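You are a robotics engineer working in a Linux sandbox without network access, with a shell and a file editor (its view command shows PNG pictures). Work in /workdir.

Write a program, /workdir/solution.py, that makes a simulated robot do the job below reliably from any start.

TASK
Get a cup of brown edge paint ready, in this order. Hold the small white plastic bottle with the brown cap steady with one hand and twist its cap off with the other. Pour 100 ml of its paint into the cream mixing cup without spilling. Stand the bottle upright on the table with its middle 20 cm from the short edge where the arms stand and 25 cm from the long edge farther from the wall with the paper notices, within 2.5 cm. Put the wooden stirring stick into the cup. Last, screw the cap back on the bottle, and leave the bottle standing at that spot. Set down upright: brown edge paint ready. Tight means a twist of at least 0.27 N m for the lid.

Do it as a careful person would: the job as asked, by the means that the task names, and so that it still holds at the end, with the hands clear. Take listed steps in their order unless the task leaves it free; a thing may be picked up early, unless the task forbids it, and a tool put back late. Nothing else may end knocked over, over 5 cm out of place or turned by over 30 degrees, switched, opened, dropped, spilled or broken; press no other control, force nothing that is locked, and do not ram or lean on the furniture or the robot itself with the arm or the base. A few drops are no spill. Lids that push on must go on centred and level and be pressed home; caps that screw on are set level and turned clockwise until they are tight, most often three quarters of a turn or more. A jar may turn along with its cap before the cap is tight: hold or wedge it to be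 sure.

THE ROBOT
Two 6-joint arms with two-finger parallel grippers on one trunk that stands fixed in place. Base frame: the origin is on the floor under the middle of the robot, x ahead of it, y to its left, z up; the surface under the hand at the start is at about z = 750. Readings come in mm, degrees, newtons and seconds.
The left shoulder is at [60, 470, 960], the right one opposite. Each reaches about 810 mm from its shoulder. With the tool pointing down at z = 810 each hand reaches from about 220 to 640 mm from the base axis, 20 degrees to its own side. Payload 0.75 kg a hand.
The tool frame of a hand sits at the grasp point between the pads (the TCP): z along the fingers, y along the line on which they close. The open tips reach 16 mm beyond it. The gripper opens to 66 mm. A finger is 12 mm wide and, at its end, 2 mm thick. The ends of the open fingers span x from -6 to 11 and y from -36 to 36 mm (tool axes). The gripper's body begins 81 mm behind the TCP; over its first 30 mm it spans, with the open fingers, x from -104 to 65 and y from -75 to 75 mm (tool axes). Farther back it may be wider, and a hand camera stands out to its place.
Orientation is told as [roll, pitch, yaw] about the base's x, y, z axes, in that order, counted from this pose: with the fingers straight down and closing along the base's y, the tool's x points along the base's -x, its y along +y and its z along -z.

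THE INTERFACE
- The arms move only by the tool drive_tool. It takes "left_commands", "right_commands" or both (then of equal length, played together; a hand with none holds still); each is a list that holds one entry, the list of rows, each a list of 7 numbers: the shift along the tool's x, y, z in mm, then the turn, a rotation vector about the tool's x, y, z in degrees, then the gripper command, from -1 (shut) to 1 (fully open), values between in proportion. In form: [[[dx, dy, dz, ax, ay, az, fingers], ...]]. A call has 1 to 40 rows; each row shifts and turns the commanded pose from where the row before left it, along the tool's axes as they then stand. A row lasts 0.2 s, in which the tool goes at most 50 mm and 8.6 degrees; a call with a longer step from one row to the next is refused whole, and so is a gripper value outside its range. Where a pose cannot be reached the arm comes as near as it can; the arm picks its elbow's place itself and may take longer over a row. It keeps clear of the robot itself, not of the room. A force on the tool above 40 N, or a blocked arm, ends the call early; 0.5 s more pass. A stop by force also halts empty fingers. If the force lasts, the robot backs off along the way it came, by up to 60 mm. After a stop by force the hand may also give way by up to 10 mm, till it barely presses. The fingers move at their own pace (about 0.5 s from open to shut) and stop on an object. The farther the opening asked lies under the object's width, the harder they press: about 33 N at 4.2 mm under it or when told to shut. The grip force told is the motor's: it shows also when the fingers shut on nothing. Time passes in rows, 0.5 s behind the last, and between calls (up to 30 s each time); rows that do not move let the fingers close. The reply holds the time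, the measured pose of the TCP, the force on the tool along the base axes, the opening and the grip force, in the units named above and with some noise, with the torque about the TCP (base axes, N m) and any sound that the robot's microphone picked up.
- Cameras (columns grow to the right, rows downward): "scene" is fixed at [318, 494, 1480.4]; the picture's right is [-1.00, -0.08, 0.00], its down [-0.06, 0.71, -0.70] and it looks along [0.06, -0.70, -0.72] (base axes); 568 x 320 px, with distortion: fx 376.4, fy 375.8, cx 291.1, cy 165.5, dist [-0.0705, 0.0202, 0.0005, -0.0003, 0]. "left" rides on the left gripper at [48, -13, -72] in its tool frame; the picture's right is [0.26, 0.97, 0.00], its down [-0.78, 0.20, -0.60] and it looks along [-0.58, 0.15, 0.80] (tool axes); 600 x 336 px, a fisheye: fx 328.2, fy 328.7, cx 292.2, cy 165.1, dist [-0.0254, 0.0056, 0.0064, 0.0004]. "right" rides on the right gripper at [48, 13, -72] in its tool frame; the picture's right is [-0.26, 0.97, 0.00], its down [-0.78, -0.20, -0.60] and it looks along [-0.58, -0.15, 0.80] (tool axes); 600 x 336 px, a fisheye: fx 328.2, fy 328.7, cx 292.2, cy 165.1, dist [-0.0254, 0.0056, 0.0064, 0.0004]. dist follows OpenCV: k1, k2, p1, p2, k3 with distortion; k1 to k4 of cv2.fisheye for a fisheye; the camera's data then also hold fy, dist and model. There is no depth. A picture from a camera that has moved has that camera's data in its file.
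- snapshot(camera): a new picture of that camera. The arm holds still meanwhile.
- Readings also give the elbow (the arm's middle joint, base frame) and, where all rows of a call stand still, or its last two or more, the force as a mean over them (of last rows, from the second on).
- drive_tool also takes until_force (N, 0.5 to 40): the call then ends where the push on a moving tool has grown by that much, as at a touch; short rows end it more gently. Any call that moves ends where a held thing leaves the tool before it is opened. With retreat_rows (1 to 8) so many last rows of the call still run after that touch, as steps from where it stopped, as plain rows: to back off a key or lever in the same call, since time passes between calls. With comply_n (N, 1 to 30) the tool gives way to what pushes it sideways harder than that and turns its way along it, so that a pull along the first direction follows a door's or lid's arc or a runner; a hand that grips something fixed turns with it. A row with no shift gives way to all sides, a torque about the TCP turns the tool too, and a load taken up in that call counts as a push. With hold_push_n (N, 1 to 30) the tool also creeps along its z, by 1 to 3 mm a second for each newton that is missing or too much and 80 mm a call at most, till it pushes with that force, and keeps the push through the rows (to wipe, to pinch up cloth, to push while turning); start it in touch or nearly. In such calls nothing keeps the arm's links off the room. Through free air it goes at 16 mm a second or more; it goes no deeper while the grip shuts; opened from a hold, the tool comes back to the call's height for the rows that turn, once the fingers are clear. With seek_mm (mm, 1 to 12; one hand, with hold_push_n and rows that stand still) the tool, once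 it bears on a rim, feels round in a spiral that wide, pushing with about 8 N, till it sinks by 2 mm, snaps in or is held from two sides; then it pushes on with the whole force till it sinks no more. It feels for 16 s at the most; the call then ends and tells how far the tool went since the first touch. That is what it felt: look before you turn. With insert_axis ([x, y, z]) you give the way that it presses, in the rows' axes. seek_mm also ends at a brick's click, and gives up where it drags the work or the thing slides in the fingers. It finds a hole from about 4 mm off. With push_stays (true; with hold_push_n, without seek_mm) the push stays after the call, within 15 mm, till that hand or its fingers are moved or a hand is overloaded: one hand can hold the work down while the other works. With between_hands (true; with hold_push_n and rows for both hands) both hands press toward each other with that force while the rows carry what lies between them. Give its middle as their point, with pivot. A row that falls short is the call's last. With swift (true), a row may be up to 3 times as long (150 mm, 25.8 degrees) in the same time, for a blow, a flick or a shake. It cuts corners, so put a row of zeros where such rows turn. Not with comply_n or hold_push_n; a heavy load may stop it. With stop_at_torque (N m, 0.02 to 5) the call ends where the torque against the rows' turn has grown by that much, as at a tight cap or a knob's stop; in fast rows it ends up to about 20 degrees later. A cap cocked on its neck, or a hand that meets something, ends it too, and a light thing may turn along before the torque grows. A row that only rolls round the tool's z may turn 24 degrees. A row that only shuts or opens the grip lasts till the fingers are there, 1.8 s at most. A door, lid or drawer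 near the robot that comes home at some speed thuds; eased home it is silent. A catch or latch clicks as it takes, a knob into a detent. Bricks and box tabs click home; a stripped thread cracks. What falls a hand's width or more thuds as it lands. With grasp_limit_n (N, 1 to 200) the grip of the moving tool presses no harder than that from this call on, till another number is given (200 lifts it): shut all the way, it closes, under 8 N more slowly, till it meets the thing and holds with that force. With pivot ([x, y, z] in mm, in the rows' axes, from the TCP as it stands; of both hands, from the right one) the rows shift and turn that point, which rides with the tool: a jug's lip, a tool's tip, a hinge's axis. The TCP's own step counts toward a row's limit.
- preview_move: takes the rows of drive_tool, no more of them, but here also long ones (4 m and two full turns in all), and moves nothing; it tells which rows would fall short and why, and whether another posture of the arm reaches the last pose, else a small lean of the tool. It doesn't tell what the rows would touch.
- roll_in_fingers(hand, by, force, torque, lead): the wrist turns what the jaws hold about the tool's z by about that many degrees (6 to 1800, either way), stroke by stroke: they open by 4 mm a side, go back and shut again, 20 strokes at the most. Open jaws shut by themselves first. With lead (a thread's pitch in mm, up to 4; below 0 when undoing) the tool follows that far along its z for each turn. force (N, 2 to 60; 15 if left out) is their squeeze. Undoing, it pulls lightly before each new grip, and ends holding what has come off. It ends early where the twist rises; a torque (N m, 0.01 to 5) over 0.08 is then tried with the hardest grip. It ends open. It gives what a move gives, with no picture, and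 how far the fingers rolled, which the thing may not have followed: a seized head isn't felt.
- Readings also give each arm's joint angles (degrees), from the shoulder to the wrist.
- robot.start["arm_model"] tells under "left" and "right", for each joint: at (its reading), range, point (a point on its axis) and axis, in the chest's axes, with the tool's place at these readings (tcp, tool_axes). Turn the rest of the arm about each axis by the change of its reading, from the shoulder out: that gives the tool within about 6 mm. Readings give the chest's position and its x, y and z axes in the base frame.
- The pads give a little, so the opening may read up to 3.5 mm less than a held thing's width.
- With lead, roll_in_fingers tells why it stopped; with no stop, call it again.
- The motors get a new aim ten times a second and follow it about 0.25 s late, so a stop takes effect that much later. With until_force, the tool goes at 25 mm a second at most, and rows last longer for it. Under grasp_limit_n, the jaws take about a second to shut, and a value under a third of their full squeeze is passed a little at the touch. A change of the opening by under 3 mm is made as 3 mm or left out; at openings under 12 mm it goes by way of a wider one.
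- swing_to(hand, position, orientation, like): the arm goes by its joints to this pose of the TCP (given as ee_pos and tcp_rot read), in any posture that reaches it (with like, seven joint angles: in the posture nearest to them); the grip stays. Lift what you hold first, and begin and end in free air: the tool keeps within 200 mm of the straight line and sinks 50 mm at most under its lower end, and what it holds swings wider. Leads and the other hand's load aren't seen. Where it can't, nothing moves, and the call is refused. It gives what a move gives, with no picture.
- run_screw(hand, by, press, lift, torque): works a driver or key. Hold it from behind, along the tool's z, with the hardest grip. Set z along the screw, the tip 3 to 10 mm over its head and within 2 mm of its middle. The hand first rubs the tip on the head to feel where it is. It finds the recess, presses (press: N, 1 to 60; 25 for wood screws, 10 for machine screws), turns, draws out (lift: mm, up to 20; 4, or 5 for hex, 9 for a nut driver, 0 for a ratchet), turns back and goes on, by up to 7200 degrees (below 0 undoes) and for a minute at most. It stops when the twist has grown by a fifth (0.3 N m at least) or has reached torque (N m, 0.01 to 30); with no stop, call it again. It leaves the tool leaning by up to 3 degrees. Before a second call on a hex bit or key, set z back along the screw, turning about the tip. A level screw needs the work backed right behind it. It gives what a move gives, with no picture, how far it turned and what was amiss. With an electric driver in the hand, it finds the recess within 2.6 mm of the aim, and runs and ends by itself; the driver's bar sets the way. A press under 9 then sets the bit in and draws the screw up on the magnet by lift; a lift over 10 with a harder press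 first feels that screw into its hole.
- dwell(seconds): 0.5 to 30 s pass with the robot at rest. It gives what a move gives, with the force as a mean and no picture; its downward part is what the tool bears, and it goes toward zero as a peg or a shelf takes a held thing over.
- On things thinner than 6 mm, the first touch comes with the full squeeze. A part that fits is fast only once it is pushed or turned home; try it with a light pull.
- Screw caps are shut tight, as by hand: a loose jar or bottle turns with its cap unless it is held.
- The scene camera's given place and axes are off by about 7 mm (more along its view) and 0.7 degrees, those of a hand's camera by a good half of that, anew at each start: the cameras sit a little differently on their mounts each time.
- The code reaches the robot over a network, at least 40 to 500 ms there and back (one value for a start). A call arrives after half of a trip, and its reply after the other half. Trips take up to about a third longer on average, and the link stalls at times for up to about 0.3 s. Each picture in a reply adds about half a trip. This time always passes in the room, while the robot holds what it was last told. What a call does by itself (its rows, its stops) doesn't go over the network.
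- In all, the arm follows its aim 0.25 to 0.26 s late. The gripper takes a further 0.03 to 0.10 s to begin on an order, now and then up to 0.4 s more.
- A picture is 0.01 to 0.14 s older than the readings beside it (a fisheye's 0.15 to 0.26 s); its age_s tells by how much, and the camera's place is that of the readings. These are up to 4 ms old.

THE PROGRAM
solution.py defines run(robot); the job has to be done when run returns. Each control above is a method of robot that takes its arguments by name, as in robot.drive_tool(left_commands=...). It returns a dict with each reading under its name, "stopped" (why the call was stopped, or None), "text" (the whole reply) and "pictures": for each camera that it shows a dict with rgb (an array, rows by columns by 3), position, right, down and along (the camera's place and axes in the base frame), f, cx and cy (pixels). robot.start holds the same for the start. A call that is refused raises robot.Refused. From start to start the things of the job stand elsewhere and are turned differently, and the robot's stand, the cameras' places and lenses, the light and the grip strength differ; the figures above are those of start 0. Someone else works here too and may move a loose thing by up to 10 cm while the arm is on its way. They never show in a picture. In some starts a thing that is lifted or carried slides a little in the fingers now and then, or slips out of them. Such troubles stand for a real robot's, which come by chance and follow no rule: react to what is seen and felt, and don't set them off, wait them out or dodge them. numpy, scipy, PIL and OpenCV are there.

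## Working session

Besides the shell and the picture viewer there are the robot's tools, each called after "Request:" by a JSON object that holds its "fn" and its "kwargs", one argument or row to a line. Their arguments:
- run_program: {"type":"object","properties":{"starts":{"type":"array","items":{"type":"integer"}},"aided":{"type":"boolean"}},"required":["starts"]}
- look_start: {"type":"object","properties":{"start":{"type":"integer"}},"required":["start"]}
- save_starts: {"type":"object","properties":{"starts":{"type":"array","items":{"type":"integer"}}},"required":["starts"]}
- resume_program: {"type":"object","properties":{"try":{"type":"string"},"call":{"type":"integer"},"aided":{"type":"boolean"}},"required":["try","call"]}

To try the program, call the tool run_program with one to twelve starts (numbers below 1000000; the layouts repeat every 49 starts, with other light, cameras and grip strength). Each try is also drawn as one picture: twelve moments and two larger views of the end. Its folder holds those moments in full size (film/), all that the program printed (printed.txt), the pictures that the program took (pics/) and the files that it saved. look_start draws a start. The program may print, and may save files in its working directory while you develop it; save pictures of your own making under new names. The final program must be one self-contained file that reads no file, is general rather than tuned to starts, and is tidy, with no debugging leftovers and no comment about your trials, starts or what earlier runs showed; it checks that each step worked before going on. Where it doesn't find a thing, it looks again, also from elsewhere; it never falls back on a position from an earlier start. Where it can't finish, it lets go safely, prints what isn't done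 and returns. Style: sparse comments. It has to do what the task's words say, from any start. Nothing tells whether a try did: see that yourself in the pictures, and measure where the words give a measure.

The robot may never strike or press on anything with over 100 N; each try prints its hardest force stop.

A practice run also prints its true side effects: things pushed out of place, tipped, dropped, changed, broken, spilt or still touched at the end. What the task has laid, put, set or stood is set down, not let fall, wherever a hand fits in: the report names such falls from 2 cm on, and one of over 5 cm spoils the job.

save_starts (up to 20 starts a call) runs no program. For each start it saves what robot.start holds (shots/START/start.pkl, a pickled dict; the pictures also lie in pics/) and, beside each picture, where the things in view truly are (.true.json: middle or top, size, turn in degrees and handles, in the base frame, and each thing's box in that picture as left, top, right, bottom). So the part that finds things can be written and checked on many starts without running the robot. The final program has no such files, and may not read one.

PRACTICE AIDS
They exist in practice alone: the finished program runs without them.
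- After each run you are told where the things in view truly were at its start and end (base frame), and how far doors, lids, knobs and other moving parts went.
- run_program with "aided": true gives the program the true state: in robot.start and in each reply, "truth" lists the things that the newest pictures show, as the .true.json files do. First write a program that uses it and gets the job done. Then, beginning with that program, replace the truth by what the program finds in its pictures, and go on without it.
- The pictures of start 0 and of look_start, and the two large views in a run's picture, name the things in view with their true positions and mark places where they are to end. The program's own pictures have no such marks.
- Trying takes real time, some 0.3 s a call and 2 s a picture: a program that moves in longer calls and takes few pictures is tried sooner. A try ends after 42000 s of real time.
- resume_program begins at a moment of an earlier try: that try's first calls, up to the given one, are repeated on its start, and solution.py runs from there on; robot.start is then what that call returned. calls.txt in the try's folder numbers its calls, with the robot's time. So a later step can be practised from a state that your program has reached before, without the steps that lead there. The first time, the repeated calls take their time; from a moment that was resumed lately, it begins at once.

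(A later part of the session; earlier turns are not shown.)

Request:
{"fn": "run_program", "kwargs": {
  "starts": [19630,19631,19632,19634,19635,19637,19639,19641,19643,19645]
}}

```text
start 19630: the program ran to its end; ended at 468 s after 297 calls; force stops 0; side effects: none; picture: runs/038_start19630/film.png
truly, at the start (base frame, mm): brown paint bottle middle [430.0, -122.0, 824.0], turned 150.0 degrees; mixing cup middle [563.0, 116.0, 795.0], turned -41.0 degrees; steel table top [830.0, -220.0, 750.0], turned -90.0 degrees; stirring stick middle [283.0, 56.0, 752.0], turned 160.0 degrees; lid middle [430.0, -122.0, 893.0], turned 150.0 degrees; leather tab middle [399.0, -224.0, 751.0], turned -45.0 degrees; leather tab middle [339.0, -272.0, 751.0], turned -40.0 degrees; leather tab middle [382.0, -270.0, 754.0], turned 33.0 degrees; leather tab middle [419.0, -258.0, 758.0], turned 1.0 degrees; leather tab middle [370.0, -275.0, 752.0], turned 75.0 degrees; leather tab middle [347.0, -286.0, 753.0], turned -79.0 degrees; leather tab middle [416.0, -268.0, 756.0], turned -33.0 degrees; leather tab middle [426.0, -253.0, 753.0], turned 3.0 degrees; leather tab middle [409.0, -277.0, 757.0], turned 5.0 degrees; leather tab middle [408.0, -271.0, 752.0], turned 15.0 degrees; leather tab middle [365.0, -298.0, 751.0], turned -96.0 degrees
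truly, at the end (base frame, mm): brown paint bottle middle [406.0, -87.0, 824.0], turned 161.0 degrees; mixing cup middle [563.0, 116.0, 795.0], turned -41.0 degrees; stirring stick middle [579.0, 121.0, 819.0], turned -162.0 degrees; pink paint box flap middle [264.0, -452.0, 807.0], turned to -0.0 degrees (shut 0.0, open 115.0); edge paint box middle [260.0, -494.0, 788.0], turned -95.0 degrees; pink box roller middle [258.0, -524.0, 794.0], turned to 0.0 degrees (shut 0.0, open 360.0); round bamboo stand middle [274.0, -498.0, 759.0], turned -90.0 degrees; leather tab middle [240.0, -368.0, 751.0], turned -58.0 degrees; leather tab middle [325.0, -418.0, 755.0], turned -63.0 degrees; leather tab middle [321.0, -375.0, 760.0], turned -30.0 degrees; leather tab middle [319.0, -396.0, 754.0], turned -45.0 degrees; leather tab middle [332.0, -376.0, 758.0], turned 3.0 degrees; leather tab middle [343.0, -399.0, 759.0], turned -43.0 degrees; leather tab middle [323.0, -382.0, 753.0], turned -13.0 degrees; leather tab middle [344.0, -436.0, 755.0], turned -35.0 degrees; leather tab middle [334.0, -406.0, 752.0], turned 20.0 degrees
truly, parts that move: pink paint box flap turns from 0 (shut) to 115 (open) degrees: -0 at the start, -0 to -0 on the way, -0 at the end; pink box roller turns from 0 (shut) to 360 (open) degrees: 0 at the start, 0 to 0 on the way, 0 at the end
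Brown edge paint ready: 104 ml in the cup, the cap turned to 0.44 N m, the bottle 5 mm from its spot.

start 19631: the program ran to its end; ended at 504 s after 285 calls; force stops 0; side effects: none; picture: runs/038_start19631/film.png
truly, at the start (base frame, mm): brown paint bottle middle [501.0, -72.0, 824.0], turned 135.0 degrees; mixing cup middle [553.0, 125.0, 795.0], turned -174.0 degrees; steel table top [830.0, -170.0, 750.0], turned -90.0 degrees; stirring stick middle [299.0, 156.0, 752.0], turned -13.0 degrees; lid middle [501.0, -72.0, 893.0], turned 135.0 degrees; leather tab middle [246.0, -236.0, 751.0], turned -66.0 degrees; leather tab middle [339.0, -222.0, 751.0], turned -40.0 degrees; leather tab middle [270.0, -247.0, 751.0], turned -68.0 degrees; leather tab middle [224.0, -243.0, 751.0], turned -88.0 degrees; leather tab middle [347.0, -236.0, 753.0], turned -79.0 degrees; leather tab middle [399.0, -174.0, 751.0], turned -45.0 degrees; leather tab middle [370.0, -225.0, 752.0], turned 75.0 degrees; leather tab middle [382.0, -220.0, 754.0], turned 33.0 degrees; leather tab middle [419.0, -208.0, 758.0], turned 1.0 degrees; leather tab middle [365.0, -248.0, 751.0], turned -96.0 degrees; leather tab middle [409.0, -227.0, 757.0], turned 5.0 degrees
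truly, at the end (base frame, mm): brown paint bottle middle [406.0, -39.0, 824.0], turned 128.0 degrees; mixing cup middle [553.0, 125.0, 795.0], turned -175.0 degrees; steel table top [830.0, -170.0, 750.0], turned -90.0 degrees; stirring stick middle [569.0, 130.0, 819.0], turned 18.0 degrees; pink paint box flap middle [264.0, -402.0, 807.0], turned to -0.0 degrees (shut 0.0, open 115.0); pink box roller middle [258.0, -474.0, 794.0], turned to 0.0 degrees (shut 0.0, open 360.0); edge paint box middle [260.0, -444.0, 788.0], turned -95.0 degrees; round bamboo stand middle [274.0, -448.0, 759.0], turned -90.0 degrees; leather tab middle [325.0, -368.0, 755.0], turned -63.0 degrees; leather tab middle [344.0, -386.0, 755.0], turned -35.0 degrees; leather tab middle [360.0, -394.0, 761.0], turned 11.0 degrees; leather tab middle [240.0, -318.0, 751.0], turned -58.0 degrees; leather tab middle [319.0, -346.0, 754.0], turned -45.0 degrees; leather tab middle [339.0, -373.0, 752.0], turned 10.0 degrees; leather tab middle [334.0, -356.0, 752.0], turned 20.0 degrees; leather tab middle [343.0, -349.0, 759.0], turned -43.0 degrees
truly, parts that move: pink paint box flap turns from 0 (shut) to 115 (open) degrees: -0 at the start, -0 to -0 on the way, -0 at the end; pink box roller turns from 0 (shut) to 360 (open) degrees: 0 at the start, 0 to 0 on the way, 0 at the end
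Brown edge paint ready: 103 ml in the cup, the cap turned to 0.53 N m, the bottle 1 mm from its spot.

start 19632: the program ran to its end; ended at 169 s after 73 calls; force stops 0; side effects: none; picture: runs/038_start19632/film.png
truly, at the start (base frame, mm): brown paint bottle middle [353.0, -64.0, 824.0], turned 108.0 degrees; mixing cup middle [519.0, -4.0, 795.0], turned 6.0 degrees; steel table top [830.0, -220.0, 750.0], turned -90.0 degrees; stirring stick middle [245.0, 24.0, 752.0], turned 46.0 degrees; lid middle [353.0, -64.0, 893.0], turned 108.0 degrees; leather tab middle [339.0, -273.0, 751.0], turned -40.0 degrees; leather tab middle [347.0, -286.0, 753.0], turned -79.0 degrees; leather tab middle [399.0, -224.0, 751.0], turned -45.0 degrees; leather tab middle [382.0, -270.0, 754.0], turned 33.0 degrees; leather tab middle [370.0, -275.0, 752.0], turned 75.0 degrees; leather tab middle [246.0, -286.0, 751.0], turned -66.0 degrees; leather tab middle [270.0, -297.0, 751.0], turned -68.0 degrees; leather tab middle [419.0, -258.0, 758.0], turned 1.0 degrees; leather tab middle [409.0, -277.0, 757.0], turned 5.0 degrees; leather tab middle [416.0, -268.0, 756.0], turned -33.0 degrees; leather tab middle [378.0, -317.0, 761.0], turned 74.0 degrees
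truly, at the end (base frame, mm): brown paint bottle middle [353.0, -64.0, 824.0], turned 108.0 degrees; mixing cup middle [519.0, -4.0, 795.0], turned 6.0 degrees; steel table top [830.0, -220.0, 750.0], turned -90.0 degrees; stirring stick middle [245.0, 24.0, 752.0], turned 46.0 degrees; pink paint box flap middle [264.0, -452.0, 807.0], turned to -0.0 degrees (shut 0.0, open 115.0); edge paint box middle [260.0, -494.0, 788.0], turned -95.0 degrees; pink box roller middle [258.0, -524.0, 794.0], turned to 0.0 degrees (shut 0.0, open 360.0); round bamboo stand middle [274.0, -499.0, 759.0], turned -90.0 degrees; leather tab middle [240.0, -368.0, 751.0], turned -58.0 degrees; leather tab middle [325.0, -418.0, 755.0], turned -63.0 degrees; leather tab middle [321.0, -375.0, 760.0], turned -30.0 degrees; leather tab middle [319.0, -396.0, 754.0], turned -45.0 degrees; leather tab middle [343.0, -399.0, 759.0], turned -43.0 degrees; leather tab middle [332.0, -376.0, 758.0], turned 3.0 degrees; leather tab middle [344.0, -436.0, 755.0], turned -35.0 degrees; leather tab middle [323.0, -382.0, 753.0], turned -13.0 degrees
truly, parts that move: pink paint box flap turns from 0 (shut) to 115 (open) degrees: -0 at the start, -0 to -0 on the way, -0 at the end; pink box roller turns from 0 (shut) to 360 (open) degrees: 0 at the start, 0 to 0 on the way, 0 at the end
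uncap: there is no free place for the bottle
uncap: there is no free place for the bottle
uncap: there is no free place for the bottle
uncap: there is no free place for the bottle
Not done: twist the cap off
Not done: pour 100 ml into the cup
Not done: stand the bottle at its spot
Not done: put the stick into the cup
Not done: screw the cap back on
Not done: leave the bottle at its spot

start 19634: the program ran to its end; ended at 434 s after 296 calls; force stops 0; side effects: none; picture: runs/038_start19634/film.png
truly, at the start (base frame, mm): brown paint bottle middle [356.0, -167.0, 824.0], turned -38.0 degrees; mixing cup middle [507.0, -62.0, 795.0], turned 175.0 degrees; steel table top [830.0, -220.0, 750.0], turned -90.0 degrees; stirring stick middle [238.0, 95.0, 752.0], turned -111.0 degrees; lid middle [356.0, -167.0, 893.0], turned -38.0 degrees; leather tab middle [339.0, -273.0, 751.0], turned -40.0 degrees; leather tab middle [399.0, -224.0, 751.0], turned -45.0 degrees; leather tab middle [347.0, -286.0, 753.0], turned -79.0 degrees; leather tab middle [382.0, -270.0, 754.0], turned 33.0 degrees; leather tab middle [370.0, -275.0, 752.0], turned 75.0 degrees; leather tab middle [419.0, -258.0, 758.0], turned 1.0 degrees; leather tab middle [246.0, -286.0, 751.0], turned -66.0 degrees; leather tab middle [270.0, -297.0, 751.0], turned -68.0 degrees; leather tab middle [409.0, -277.0, 757.0], turned 5.0 degrees; leather tab middle [416.0, -268.0, 756.0], turned -33.0 degrees; leather tab middle [365.0, -298.0, 751.0], turned -96.0 degrees
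truly, at the end (base frame, mm): brown paint bottle middle [400.0, -96.0, 824.0], turned -21.0 degrees; mixing cup middle [507.0, -62.0, 795.0], turned 175.0 degrees; stirring stick middle [522.0, -69.0, 819.0], turned 153.0 degrees; pink paint box flap middle [264.0, -452.0, 807.0], turned to -0.0 degrees (shut 0.0, open 115.0); pink box roller middle [258.0, -524.0, 794.0], turned to 0.0 degrees (shut 0.0, open 360.0); edge paint box middle [260.0, -494.0, 788.0], turned -95.0 degrees; round bamboo stand middle [274.0, -499.0, 759.0], turned -90.0 degrees; leather tab middle [240.0, -368.0, 751.0], turned -58.0 degrees; leather tab middle [325.0, -418.0, 755.0], turned -63.0 degrees; leather tab middle [319.0, -396.0, 754.0], turned -45.0 degrees; leather tab middle [321.0, -375.0, 760.0], turned -30.0 degrees; leather tab middle [344.0, -436.0, 755.0], turned -35.0 degrees; leather tab middle [343.0, -399.0, 759.0], turned -43.0 degrees; leather tab middle [332.0, -376.0, 758.0], turned 3.0 degrees; leather tab middle [339.0, -423.0, 752.0], turned 10.0 degrees; leather tab middle [334.0, -406.0, 752.0], turned 20.0 degrees
truly, parts that move: pink paint box flap turns from 0 (shut) to 115 (open) degrees: -0 at the start, -0 to -0 on the way, -0 at the end; pink box roller turns from 0 (shut) to 360 (open) degrees: 0 at the start, 0 to 0 on the way, 0 at the end
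Brown edge paint ready: 101 ml in the cup, the cap turned to 0.48 N m, the bottle 7 mm from its spot.

start 19635: the program ran to its end; ended at 405 s after 298 calls; force stops 0; side effects: none; picture: runs/038_start19635/film.png
truly, at the start (base frame, mm): brown paint bottle middle [416.0, -177.0, 824.0], turned 19.0 degrees; mixing cup middle [530.0, 42.0, 795.0], turned 36.0 degrees; steel table top [830.0, -270.0, 750.0], turned -90.0 degrees; stirring stick middle [377.0, 4.0, 752.0], turned 63.0 degrees; lid middle [416.0, -177.0, 893.0], turned 19.0 degrees; leather tab middle [399.0, -274.0, 751.0], turned -45.0 degrees; leather tab middle [339.0, -322.0, 751.0], turned -40.0 degrees; leather tab middle [382.0, -320.0, 754.0], turned 33.0 degrees; leather tab middle [370.0, -325.0, 752.0], turned 75.0 degrees; leather tab middle [347.0, -336.0, 753.0], turned -79.0 degrees; leather tab middle [419.0, -308.0, 758.0], turned 1.0 degrees; leather tab middle [246.0, -336.0, 751.0], turned -66.0 degrees; leather tab middle [270.0, -347.0, 751.0], turned -68.0 degrees; leather tab middle [416.0, -318.0, 756.0], turned -33.0 degrees; leather tab middle [409.0, -327.0, 757.0], turned 5.0 degrees; leather tab middle [426.0, -303.0, 753.0], turned 3.0 degrees
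truly, at the end (base frame, mm): brown paint bottle middle [401.0, -141.0, 824.0], turned 23.0 degrees; mixing cup middle [530.0, 42.0, 795.0], turned 36.0 degrees; steel table top [830.0, -270.0, 750.0], turned -90.0 degrees; stirring stick middle [546.0, 46.0, 819.0], turned 13.0 degrees; pink paint box flap middle [264.0, -502.0, 807.0], turned to -0.0 degrees (shut 0.0, open 115.0); edge paint box middle [260.0, -544.0, 788.0], turned -95.0 degrees; pink box roller middle [258.0, -574.0, 794.0], turned to 0.0 degrees (shut 0.0, open 360.0); leather tab middle [240.0, -418.0, 751.0], turned -58.0 degrees; leather tab middle [321.0, -425.0, 760.0], turned -30.0 degrees; leather tab middle [319.0, -446.0, 754.0], turned -45.0 degrees; leather tab middle [332.0, -426.0, 758.0], turned 3.0 degrees; leather tab middle [325.0, -468.0, 755.0], turned -63.0 degrees; round bamboo stand middle [274.0, -548.0, 759.0], turned -90.0 degrees; leather tab middle [323.0, -432.0, 753.0], turned -13.0 degrees; leather tab middle [343.0, -449.0, 759.0], turned -43.0 degrees; leather tab middle [326.0, -402.0, 754.0], turned 37.0 degrees
truly, parts that move: pink paint box flap turns from 0 (shut) to 115 (open) degrees: -0 at the start, -0 to -0 on the way, -0 at the end; pink box roller turns from 0 (shut) to 360 (open) degrees: 0 at the start, 0 to 0 on the way, 0 at the end
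Brown edge paint ready: 102 ml in the cup, the cap turned to 0.47 N m, the bottle 3 mm from its spot.

start 19637: the program ran to its end; ended at 534 s after 308 calls; force stops 0; side effects: none; picture: runs/038_start19637/film.png
truly, at the start (base frame, mm): brown paint bottle middle [315.0, -207.0, 824.0], turned 81.0 degrees; mixing cup middle [572.0, -57.0, 795.0], turned -160.0 degrees; steel table top [830.0, -220.0, 750.0], turned -90.0 degrees; stirring stick middle [361.0, -20.0, 752.0], turned 9.0 degrees; lid middle [315.0, -207.0, 893.0], turned 81.0 degrees; leather tab middle [399.0, -224.0, 751.0], turned -45.0 degrees; pink paint box flap middle [264.0, -452.0, 807.0], turned to -0.0 degrees (shut 0.0, open 115.0); leather tab middle [378.0, -317.0, 761.0], turned 74.0 degrees; leather tab middle [362.0, -342.0, 761.0], turned -64.0 degrees; leather tab middle [385.0, -340.0, 763.0], turned 6.0 degrees; leather tab middle [341.0, -344.0, 758.0], turned 54.0 degrees; leather tab middle [347.0, -286.0, 753.0], turned -79.0 degrees; leather tab middle [339.0, -272.0, 751.0], turned -40.0 degrees; leather tab middle [388.0, -325.0, 759.0], turned -56.0 degrees; leather tab middle [321.0, -375.0, 760.0], turned -30.0 degrees; leather tab middle [270.0, -297.0, 751.0], turned -68.0 degrees
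truly, at the end (base frame, mm): brown paint bottle middle [403.0, -92.0, 824.0], turned 98.0 degrees; mixing cup middle [572.0, -57.0, 795.0], turned -161.0 degrees; steel table top [830.0, -220.0, 750.0], turned -90.0 degrees; stirring stick middle [566.0, -41.0, 819.0], turned -71.0 degrees; pink paint box flap middle [264.0, -452.0, 807.0], turned to -0.0 degrees (shut 0.0, open 115.0); edge paint box middle [260.0, -494.0, 788.0], turned -95.0 degrees; pink box roller middle [258.0, -524.0, 794.0], turned to 0.0 degrees (shut 0.0, open 360.0); round bamboo stand middle [274.0, -498.0, 759.0], turned -90.0 degrees; leather tab middle [240.0, -368.0, 751.0], turned -58.0 degrees; leather tab middle [325.0, -418.0, 755.0], turned -63.0 degrees; leather tab middle [321.0, -375.0, 760.0], turned -30.0 degrees; leather tab middle [319.0, -396.0, 754.0], turned -45.0 degrees; leather tab middle [332.0, -376.0, 758.0], turned 3.0 degrees; leather tab middle [343.0, -399.0, 759.0], turned -43.0 degrees; leather tab middle [323.0, -382.0, 753.0], turned -13.0 degrees; leather tab middle [329.0, -378.0, 755.0], turned -7.0 degrees
truly, parts that move: pink paint box flap turns from 0 (shut) to 115 (open) degrees: -0 at the start, -0 to -0 on the way, -0 at the end; pink box roller turns from 0 (shut) to 360 (open) degrees: 0 at the start, 0 to 0 on the way, 0 at the end
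Brown edge paint ready: 105 ml in the cup, the cap turned to 0.57 N m, the bottle 2 mm from its spot.

start 19639: the program ran to its end; ended at 580 s after 341 calls; force stops 0; side effects: none; picture: runs/038_start19639/film.png
truly, at the start (base frame, mm): brown paint bottle middle [483.0, -170.0, 824.0], turned -41.0 degrees; mixing cup middle [563.0, -2.0, 795.0], turned -153.0 degrees; steel table top [830.0, -270.0, 750.0], turned -90.0 degrees; stirring stick middle [277.0, -9.0, 752.0], turned 46.0 degrees; lid middle [483.0, -170.0, 893.0], turned -42.0 degrees; leather tab middle [419.0, -308.0, 758.0], turned 1.0 degrees; leather tab middle [416.0, -318.0, 756.0], turned -33.0 degrees; leather tab middle [409.0, -327.0, 757.0], turned 5.0 degrees; leather tab middle [445.0, -320.0, 758.0], turned -39.0 degrees; leather tab middle [408.0, -349.0, 758.0], turned -36.0 degrees; leather tab middle [426.0, -303.0, 753.0], turned 3.0 degrees; leather tab middle [382.0, -320.0, 754.0], turned 33.0 degrees; leather tab middle [414.0, -345.0, 757.0], turned 11.0 degrees; leather tab middle [399.0, -274.0, 751.0], turned -45.0 degrees; leather tab middle [420.0, -342.0, 755.0], turned -1.0 degrees; leather tab middle [472.0, -310.0, 758.0], turned -68.0 degrees
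truly, at the end (base frame, mm): brown paint bottle middle [404.0, -133.0, 824.0], turned -42.0 degrees; mixing cup middle [563.0, -2.0, 795.0], turned -153.0 degrees; stirring stick middle [578.0, -8.0, 819.0], turned -21.0 degrees; pink paint box flap middle [264.0, -502.0, 807.0], turned to -0.0 degrees (shut 0.0, open 115.0); edge paint box middle [260.0, -544.0, 788.0], turned -95.0 degrees; pink box roller middle [258.0, -574.0, 794.0], turned to 0.0 degrees (shut 0.0, open 360.0); leather tab middle [240.0, -418.0, 751.0], turned -58.0 degrees; leather tab middle [321.0, -425.0, 760.0], turned -30.0 degrees; leather tab middle [319.0, -446.0, 754.0], turned -45.0 degrees; leather tab middle [332.0, -426.0, 758.0], turned 3.0 degrees; leather tab middle [224.0, -343.0, 751.0], turned -88.0 degrees; leather tab middle [323.0, -432.0, 753.0], turned -13.0 degrees; leather tab middle [325.0, -468.0, 755.0], turned -63.0 degrees; leather tab middle [270.0, -347.0, 751.0], turned -68.0 degrees; leather tab middle [326.0, -402.0, 754.0], turned 37.0 degrees; leather tab middle [246.0, -336.0, 751.0], turned -66.0 degrees
truly, parts that move: pink paint box flap turns from 0 (shut) to 115 (open) degrees: -0 at the start, -0 to -0 on the way, -0 at the end; pink box roller turns from 0 (shut) to 360 (open) degrees: 0 at the start, 0 to 0 on the way, 0 at the end
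Brown edge paint ready: 102 ml in the cup, the cap turned to 0.46 N m, the bottle 8 mm from its spot.

start 19641: the program ran to its end; ended at 432 s after 301 calls; force stops 0; side effects: none; picture: runs/038_start19641/film.png
truly, at the start (base frame, mm): brown paint bottle middle [457.0, -98.0, 824.0], turned -115.0 degrees; mixing cup middle [541.0, 2.0, 795.0], turned -142.0 degrees; steel table top [830.0, -220.0, 750.0], turned -90.0 degrees; stirring stick middle [353.0, 102.0, 752.0], turned 40.0 degrees; lid middle [457.0, -98.0, 893.0], turned -115.0 degrees; leather tab middle [339.0, -272.0, 751.0], turned -40.0 degrees; leather tab middle [399.0, -224.0, 751.0], turned -45.0 degrees; leather tab middle [347.0, -286.0, 753.0], turned -79.0 degrees; leather tab middle [382.0, -270.0, 754.0], turned 33.0 degrees; leather tab middle [370.0, -275.0, 752.0], turned 75.0 degrees; leather tab middle [419.0, -258.0, 758.0], turned 1.0 degrees; leather tab middle [246.0, -286.0, 751.0], turned -66.0 degrees; leather tab middle [270.0, -297.0, 751.0], turned -68.0 degrees; leather tab middle [409.0, -277.0, 757.0], turned 5.0 degrees; leather tab middle [416.0, -268.0, 756.0], turned -33.0 degrees; leather tab middle [378.0, -317.0, 761.0], turned 74.0 degrees
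truly, at the end (base frame, mm): brown paint bottle middle [403.0, -94.0, 824.0], turned -122.0 degrees; mixing cup middle [541.0, 2.0, 795.0], turned -142.0 degrees; stirring stick middle [558.0, 1.0, 819.0], turned -7.0 degrees; pink paint box flap middle [264.0, -452.0, 807.0], turned to -0.0 degrees (shut 0.0, open 115.0); edge paint box middle [260.0, -494.0, 788.0], turned -95.0 degrees; pink box roller middle [258.0, -524.0, 794.0], turned to 0.0 degrees (shut 0.0, open 360.0); round bamboo stand middle [274.0, -498.0, 759.0], turned -90.0 degrees; leather tab middle [240.0, -368.0, 751.0], turned -58.0 degrees; leather tab middle [325.0, -418.0, 755.0], turned -63.0 degrees; leather tab middle [321.0, -375.0, 760.0], turned -30.0 degrees; leather tab middle [319.0, -396.0, 754.0], turned -45.0 degrees; leather tab middle [332.0, -376.0, 758.0], turned 3.0 degrees; leather tab middle [343.0, -399.0, 759.0], turned -43.0 degrees; leather tab middle [323.0, -382.0, 753.0], turned -13.0 degrees; leather tab middle [344.0, -436.0, 755.0], turned -35.0 degrees; leather tab middle [334.0, -406.0, 752.0], turned 20.0 degrees
truly, parts that move: pink paint box flap turns from 0 (shut) to 115 (open) degrees: -0 at the start, -0 to -0 on the way, -0 at the end; pink box roller turns from 0 (shut) to 360 (open) degrees: 0 at the start, 0 to 0 on the way, 0 at the end
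Brown edge paint ready: 98 ml in the cup, the cap turned to 0.47 N m, the bottle 2 mm from its spot.

start 19643: the program ran to its end; ended at 410 s after 292 calls; force stops 0; side effects: none; picture: runs/038_start19643/film.png
truly, at the start (base frame, mm): brown paint bottle middle [424.0, -109.0, 824.0], turned -12.0 degrees; mixing cup middle [521.0, 59.0, 795.0], turned 176.0 degrees; steel table top [880.0, -170.0, 750.0], turned -90.0 degrees; stirring stick middle [436.0, 117.0, 752.0], turned -84.0 degrees; lid middle [424.0, -109.0, 893.0], turned -12.0 degrees; leather tab middle [296.0, -236.0, 751.0], turned -66.0 degrees; leather tab middle [389.0, -222.0, 751.0], turned -40.0 degrees; leather tab middle [320.0, -247.0, 751.0], turned -68.0 degrees; leather tab middle [274.0, -243.0, 751.0], turned -88.0 degrees; leather tab middle [397.0, -236.0, 753.0], turned -79.0 degrees; leather tab middle [420.0, -225.0, 752.0], turned 75.0 degrees; leather tab middle [432.0, -220.0, 754.0], turned 33.0 degrees; leather tab middle [449.0, -174.0, 751.0], turned -45.0 degrees; leather tab middle [415.0, -248.0, 751.0], turned -96.0 degrees; leather tab middle [428.0, -267.0, 761.0], turned 74.0 degrees; leather tab middle [469.0, -208.0, 758.0], turned 1.0 degrees
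truly, at the end (base frame, mm): brown paint bottle middle [454.0, -41.0, 824.0], turned 15.0 degrees; mixing cup middle [521.0, 59.0, 795.0], turned 176.0 degrees; stirring stick middle [538.0, 61.0, 819.0], turned -172.0 degrees; pink paint box flap middle [314.0, -402.0, 807.0], turned to -0.0 degrees (shut 0.0, open 115.0); pink box roller middle [308.0, -474.0, 794.0], turned to 0.0 degrees (shut 0.0, open 360.0); edge paint box middle [310.0, -444.0, 788.0], turned -95.0 degrees; round bamboo stand middle [324.0, -448.0, 759.0], turned -90.0 degrees; leather tab middle [290.0, -318.0, 751.0], turned -58.0 degrees; leather tab middle [375.0, -368.0, 755.0], turned -63.0 degrees; leather tab middle [369.0, -346.0, 754.0], turned -45.0 degrees; leather tab middle [394.0, -386.0, 755.0], turned -35.0 degrees; leather tab middle [389.0, -373.0, 752.0], turned 10.0 degrees; leather tab middle [371.0, -325.0, 760.0], turned -30.0 degrees; leather tab middle [410.0, -394.0, 761.0], turned 11.0 degrees; leather tab middle [384.0, -356.0, 752.0], turned 20.0 degrees; leather tab middle [393.0, -349.0, 759.0], turned -43.0 degrees
truly, parts that move: pink paint box flap turns from 0 (shut) to 115 (open) degrees: -0 at the start, -0 to -0 on the way, -0 at the end; pink box roller turns from 0 (shut) to 360 (open) degrees: 0 at the start, 0 to 0 on the way, 0 at the end
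Brown edge paint ready: 101 ml in the cup, the cap turned to 0.44 N m, the bottle 3 mm from its spot.

start 19645: the program ran to its end; ended at 453 s after 283 calls; force stops 0; side effects: none; picture: runs/038_start19645/film.png
truly, at the start (base frame, mm): brown paint bottle middle [441.0, -35.0, 824.0], turned -136.0 degrees; mixing cup middle [627.0, 95.0, 795.0], turned 95.0 degrees; steel table top [830.0, -170.0, 750.0], turned -90.0 degrees; stirring stick middle [442.0, 91.0, 752.0], turned 106.0 degrees; lid middle [441.0, -35.0, 893.0], turned -136.0 degrees; leather tab middle [399.0, -174.0, 751.0], turned -45.0 degrees; leather tab middle [419.0, -208.0, 758.0], turned 1.0 degrees; leather tab middle [382.0, -220.0, 754.0], turned 33.0 degrees; leather tab middle [339.0, -222.0, 751.0], turned -40.0 degrees; leather tab middle [370.0, -225.0, 752.0], turned 75.0 degrees; leather tab middle [416.0, -218.0, 756.0], turned -33.0 degrees; leather tab middle [347.0, -236.0, 753.0], turned -79.0 degrees; leather tab middle [426.0, -203.0, 753.0], turned 3.0 degrees; leather tab middle [409.0, -227.0, 757.0], turned 5.0 degrees; leather tab middle [445.0, -220.0, 758.0], turned -39.0 degrees; leather tab middle [365.0, -248.0, 751.0], turned -96.0 degrees
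truly, at the end (base frame, mm): brown paint bottle middle [404.0, -40.0, 824.0], turned -159.0 degrees; mixing cup middle [627.0, 95.0, 795.0], turned 95.0 degrees; steel table top [830.0, -170.0, 750.0], turned -90.0 degrees; stirring stick middle [643.0, 89.0, 819.0], turned -21.0 degrees; pink paint box flap middle [264.0, -402.0, 807.0], turned to -0.0 degrees (shut 0.0, open 115.0); pink box roller middle [258.0, -474.0, 794.0], turned to 0.0 degrees (shut 0.0, open 360.0); edge paint box middle [260.0, -444.0, 788.0], turned -95.0 degrees; round bamboo stand middle [274.0, -448.0, 759.0], turned -90.0 degrees; leather tab middle [325.0, -368.0, 755.0], turned -63.0 degrees; leather tab middle [240.0, -318.0, 751.0], turned -58.0 degrees; leather tab middle [344.0, -386.0, 755.0], turned -35.0 degrees; leather tab middle [360.0, -394.0, 761.0], turned 11.0 degrees; leather tab middle [319.0, -346.0, 754.0], turned -45.0 degrees; leather tab middle [339.0, -373.0, 752.0], turned 10.0 degrees; leather tab middle [321.0, -325.0, 760.0], turned -30.0 degrees; leather tab middle [334.0, -356.0, 752.0], turned 20.0 degrees
truly, parts that move: pink paint box flap turns from 0 (shut) to 115 (open) degrees: -0 at the start, -0 to -0 on the way, -0 at the end; pink box roller turns from 0 (shut) to 360 (open) degrees: 0 at the start, 0 to 0 on the way, 0 at the end
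Brown edge paint ready: 104 ml in the cup, the cap turned to 0.48 N m, the bottle 4 mm from its spot.
```

View /workdir/runs/038_start19632/film.png

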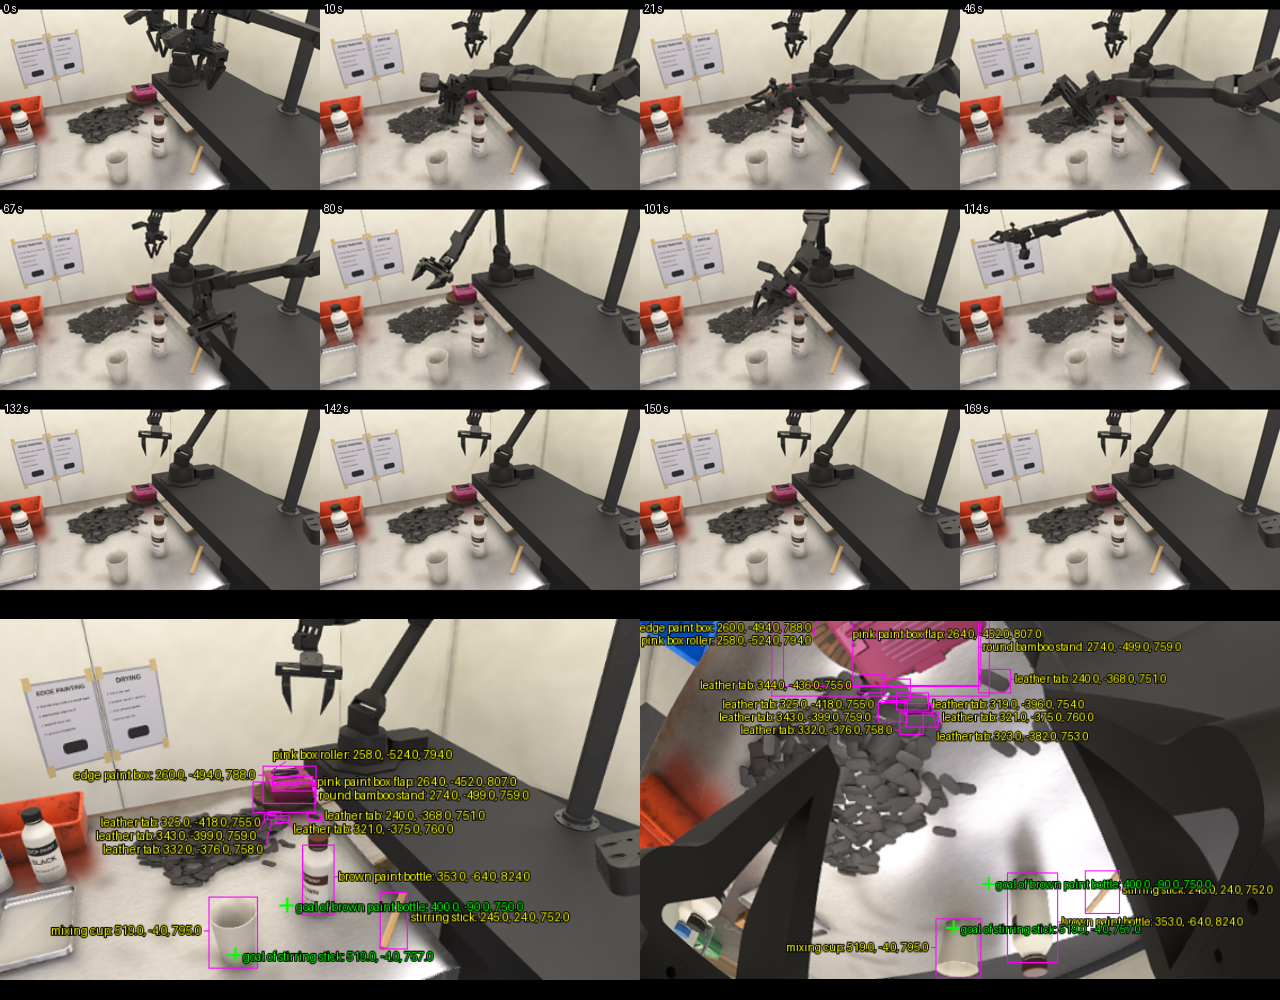

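```bash
cd /workdir && ls runs/038_start19632 runs/038_start19632/pics && cat runs/038_start19632/calls.txt | cut -c1-160 && cat runs/038_start19632/printed.txt
```

```text
runs/038_start19632:
calls.txt
film
film.png
pics
printed.txt
solution.py

runs/038_start19632/pics:
000_left.json
000_left.png
000_right.json
000_right.png
000_scene.json
000_scene.png
001_scene.json
001_scene.png
002_scene.json
002_scene.png
006_left.json
006_left.png
009_left.json
009_left.png
012_left.json
012_left.png
016_left.json
016_left.png
019_left.json
019_left.png
024_left.json
024_left.png
030_left.json
030_left.png
033_left.json
033_left.png
038_right.json
038_right.png
041_right.json
041_right.png
044_right.json
044_right.png
047_right.json
047_right.png
050_right.json
050_right.png
055_right.json
055_right.png
061_scene.json
061_scene.png
062_scene.json
062_scene.png
070_scene.json
070_scene.png
078_scene.json
078_scene.png
085_scene.json
085_scene.png
1 0.6 s snapshot
2 1.9 s snapshot
3 5.9 s drive_tool
4 10.1 s drive_tool
5 10.6 s snapshot
6 15.8 s drive_tool
7 16.4 s snapshot
8 21.3 s drive_tool
9 21.8 s snapshot
10 31.7 s drive_tool
11 33.3 s drive_tool
12 33.8 s snapshot
13 39.3 s drive_tool
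14 39.8 s snapshot
15 44.0 s drive_tool
16 45.9 s swing_to
17 47.9 s drive_tool
18 48.5 s snapshot
19 52.5 s drive_tool
20 54.6 s swing_to
21 60.0 s drive_tool
22 60.5 s snapshot
23 67.1 s drive_tool
24 67.5 s snapshot
25 73.1 s drive_tool
26 80.3 s drive_tool
27 80.9 s snapshot
28 89.1 s drive_tool
29 89.6 s snapshot
30 94.7 s drive_tool
31 95.2 s snapshot
32 100.8 s drive_tool
33 101.2 s snapshot
34 107.7 s drive_tool
35 108.1 s snapshot
36 113.8 s drive_tool
37 115.8 s swing_to
38 118.9 s drive_tool
39 119.4 s snapshot
40 124.7 s drive_tool
41 126.7 s swing_to
42 131.6 s drive_tool
43 132.1 s snapshot
44 133.1 s snapshot
45 135.0 s drive_tool
46 136.2 s drive_tool
47 137.4 s drive_tool
48 138.6 s drive_tool
49 139.8 s drive_tool
50 141.1 s drive_tool
51 141.6 s snapshot
52 143.4 s drive_tool
53 144.6 s drive_tool
54 145.8 s drive_tool
55 146.9 s drive_tool
56 148.2 s drive_tool
57 149.4 s drive_tool
58 149.9 s snapshot
59 151.7 s drive_tool
60 152.9 s drive_tool
61 154.2 s drive_tool
62 155.4 s drive_tool
63 156.5 s drive_tool
64 157.8 s drive_tool
65 158.3 s snapshot
66 160.1 s drive_tool
67 161.2 s drive_tool
68 162.4 s drive_tool
69 163.6 s drive_tool
70 164.8 s drive_tool
71 166.0 s drive_tool
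72 167.2 s drive_tool
73 168.4 s drive_tool
uncap: there is no free place for the bottle
uncap: there is no free place for the bottle
uncap: there is no free place for the bottle
uncap: there is no free place for the bottle
Not done: twist the cap off
Not done: pour 100 ml into the cup
Not done: stand the bottle at its spot
Not done: put the stick into the cup
Not done: screw the cap back on
Not done: leave the bottle at its spot
```

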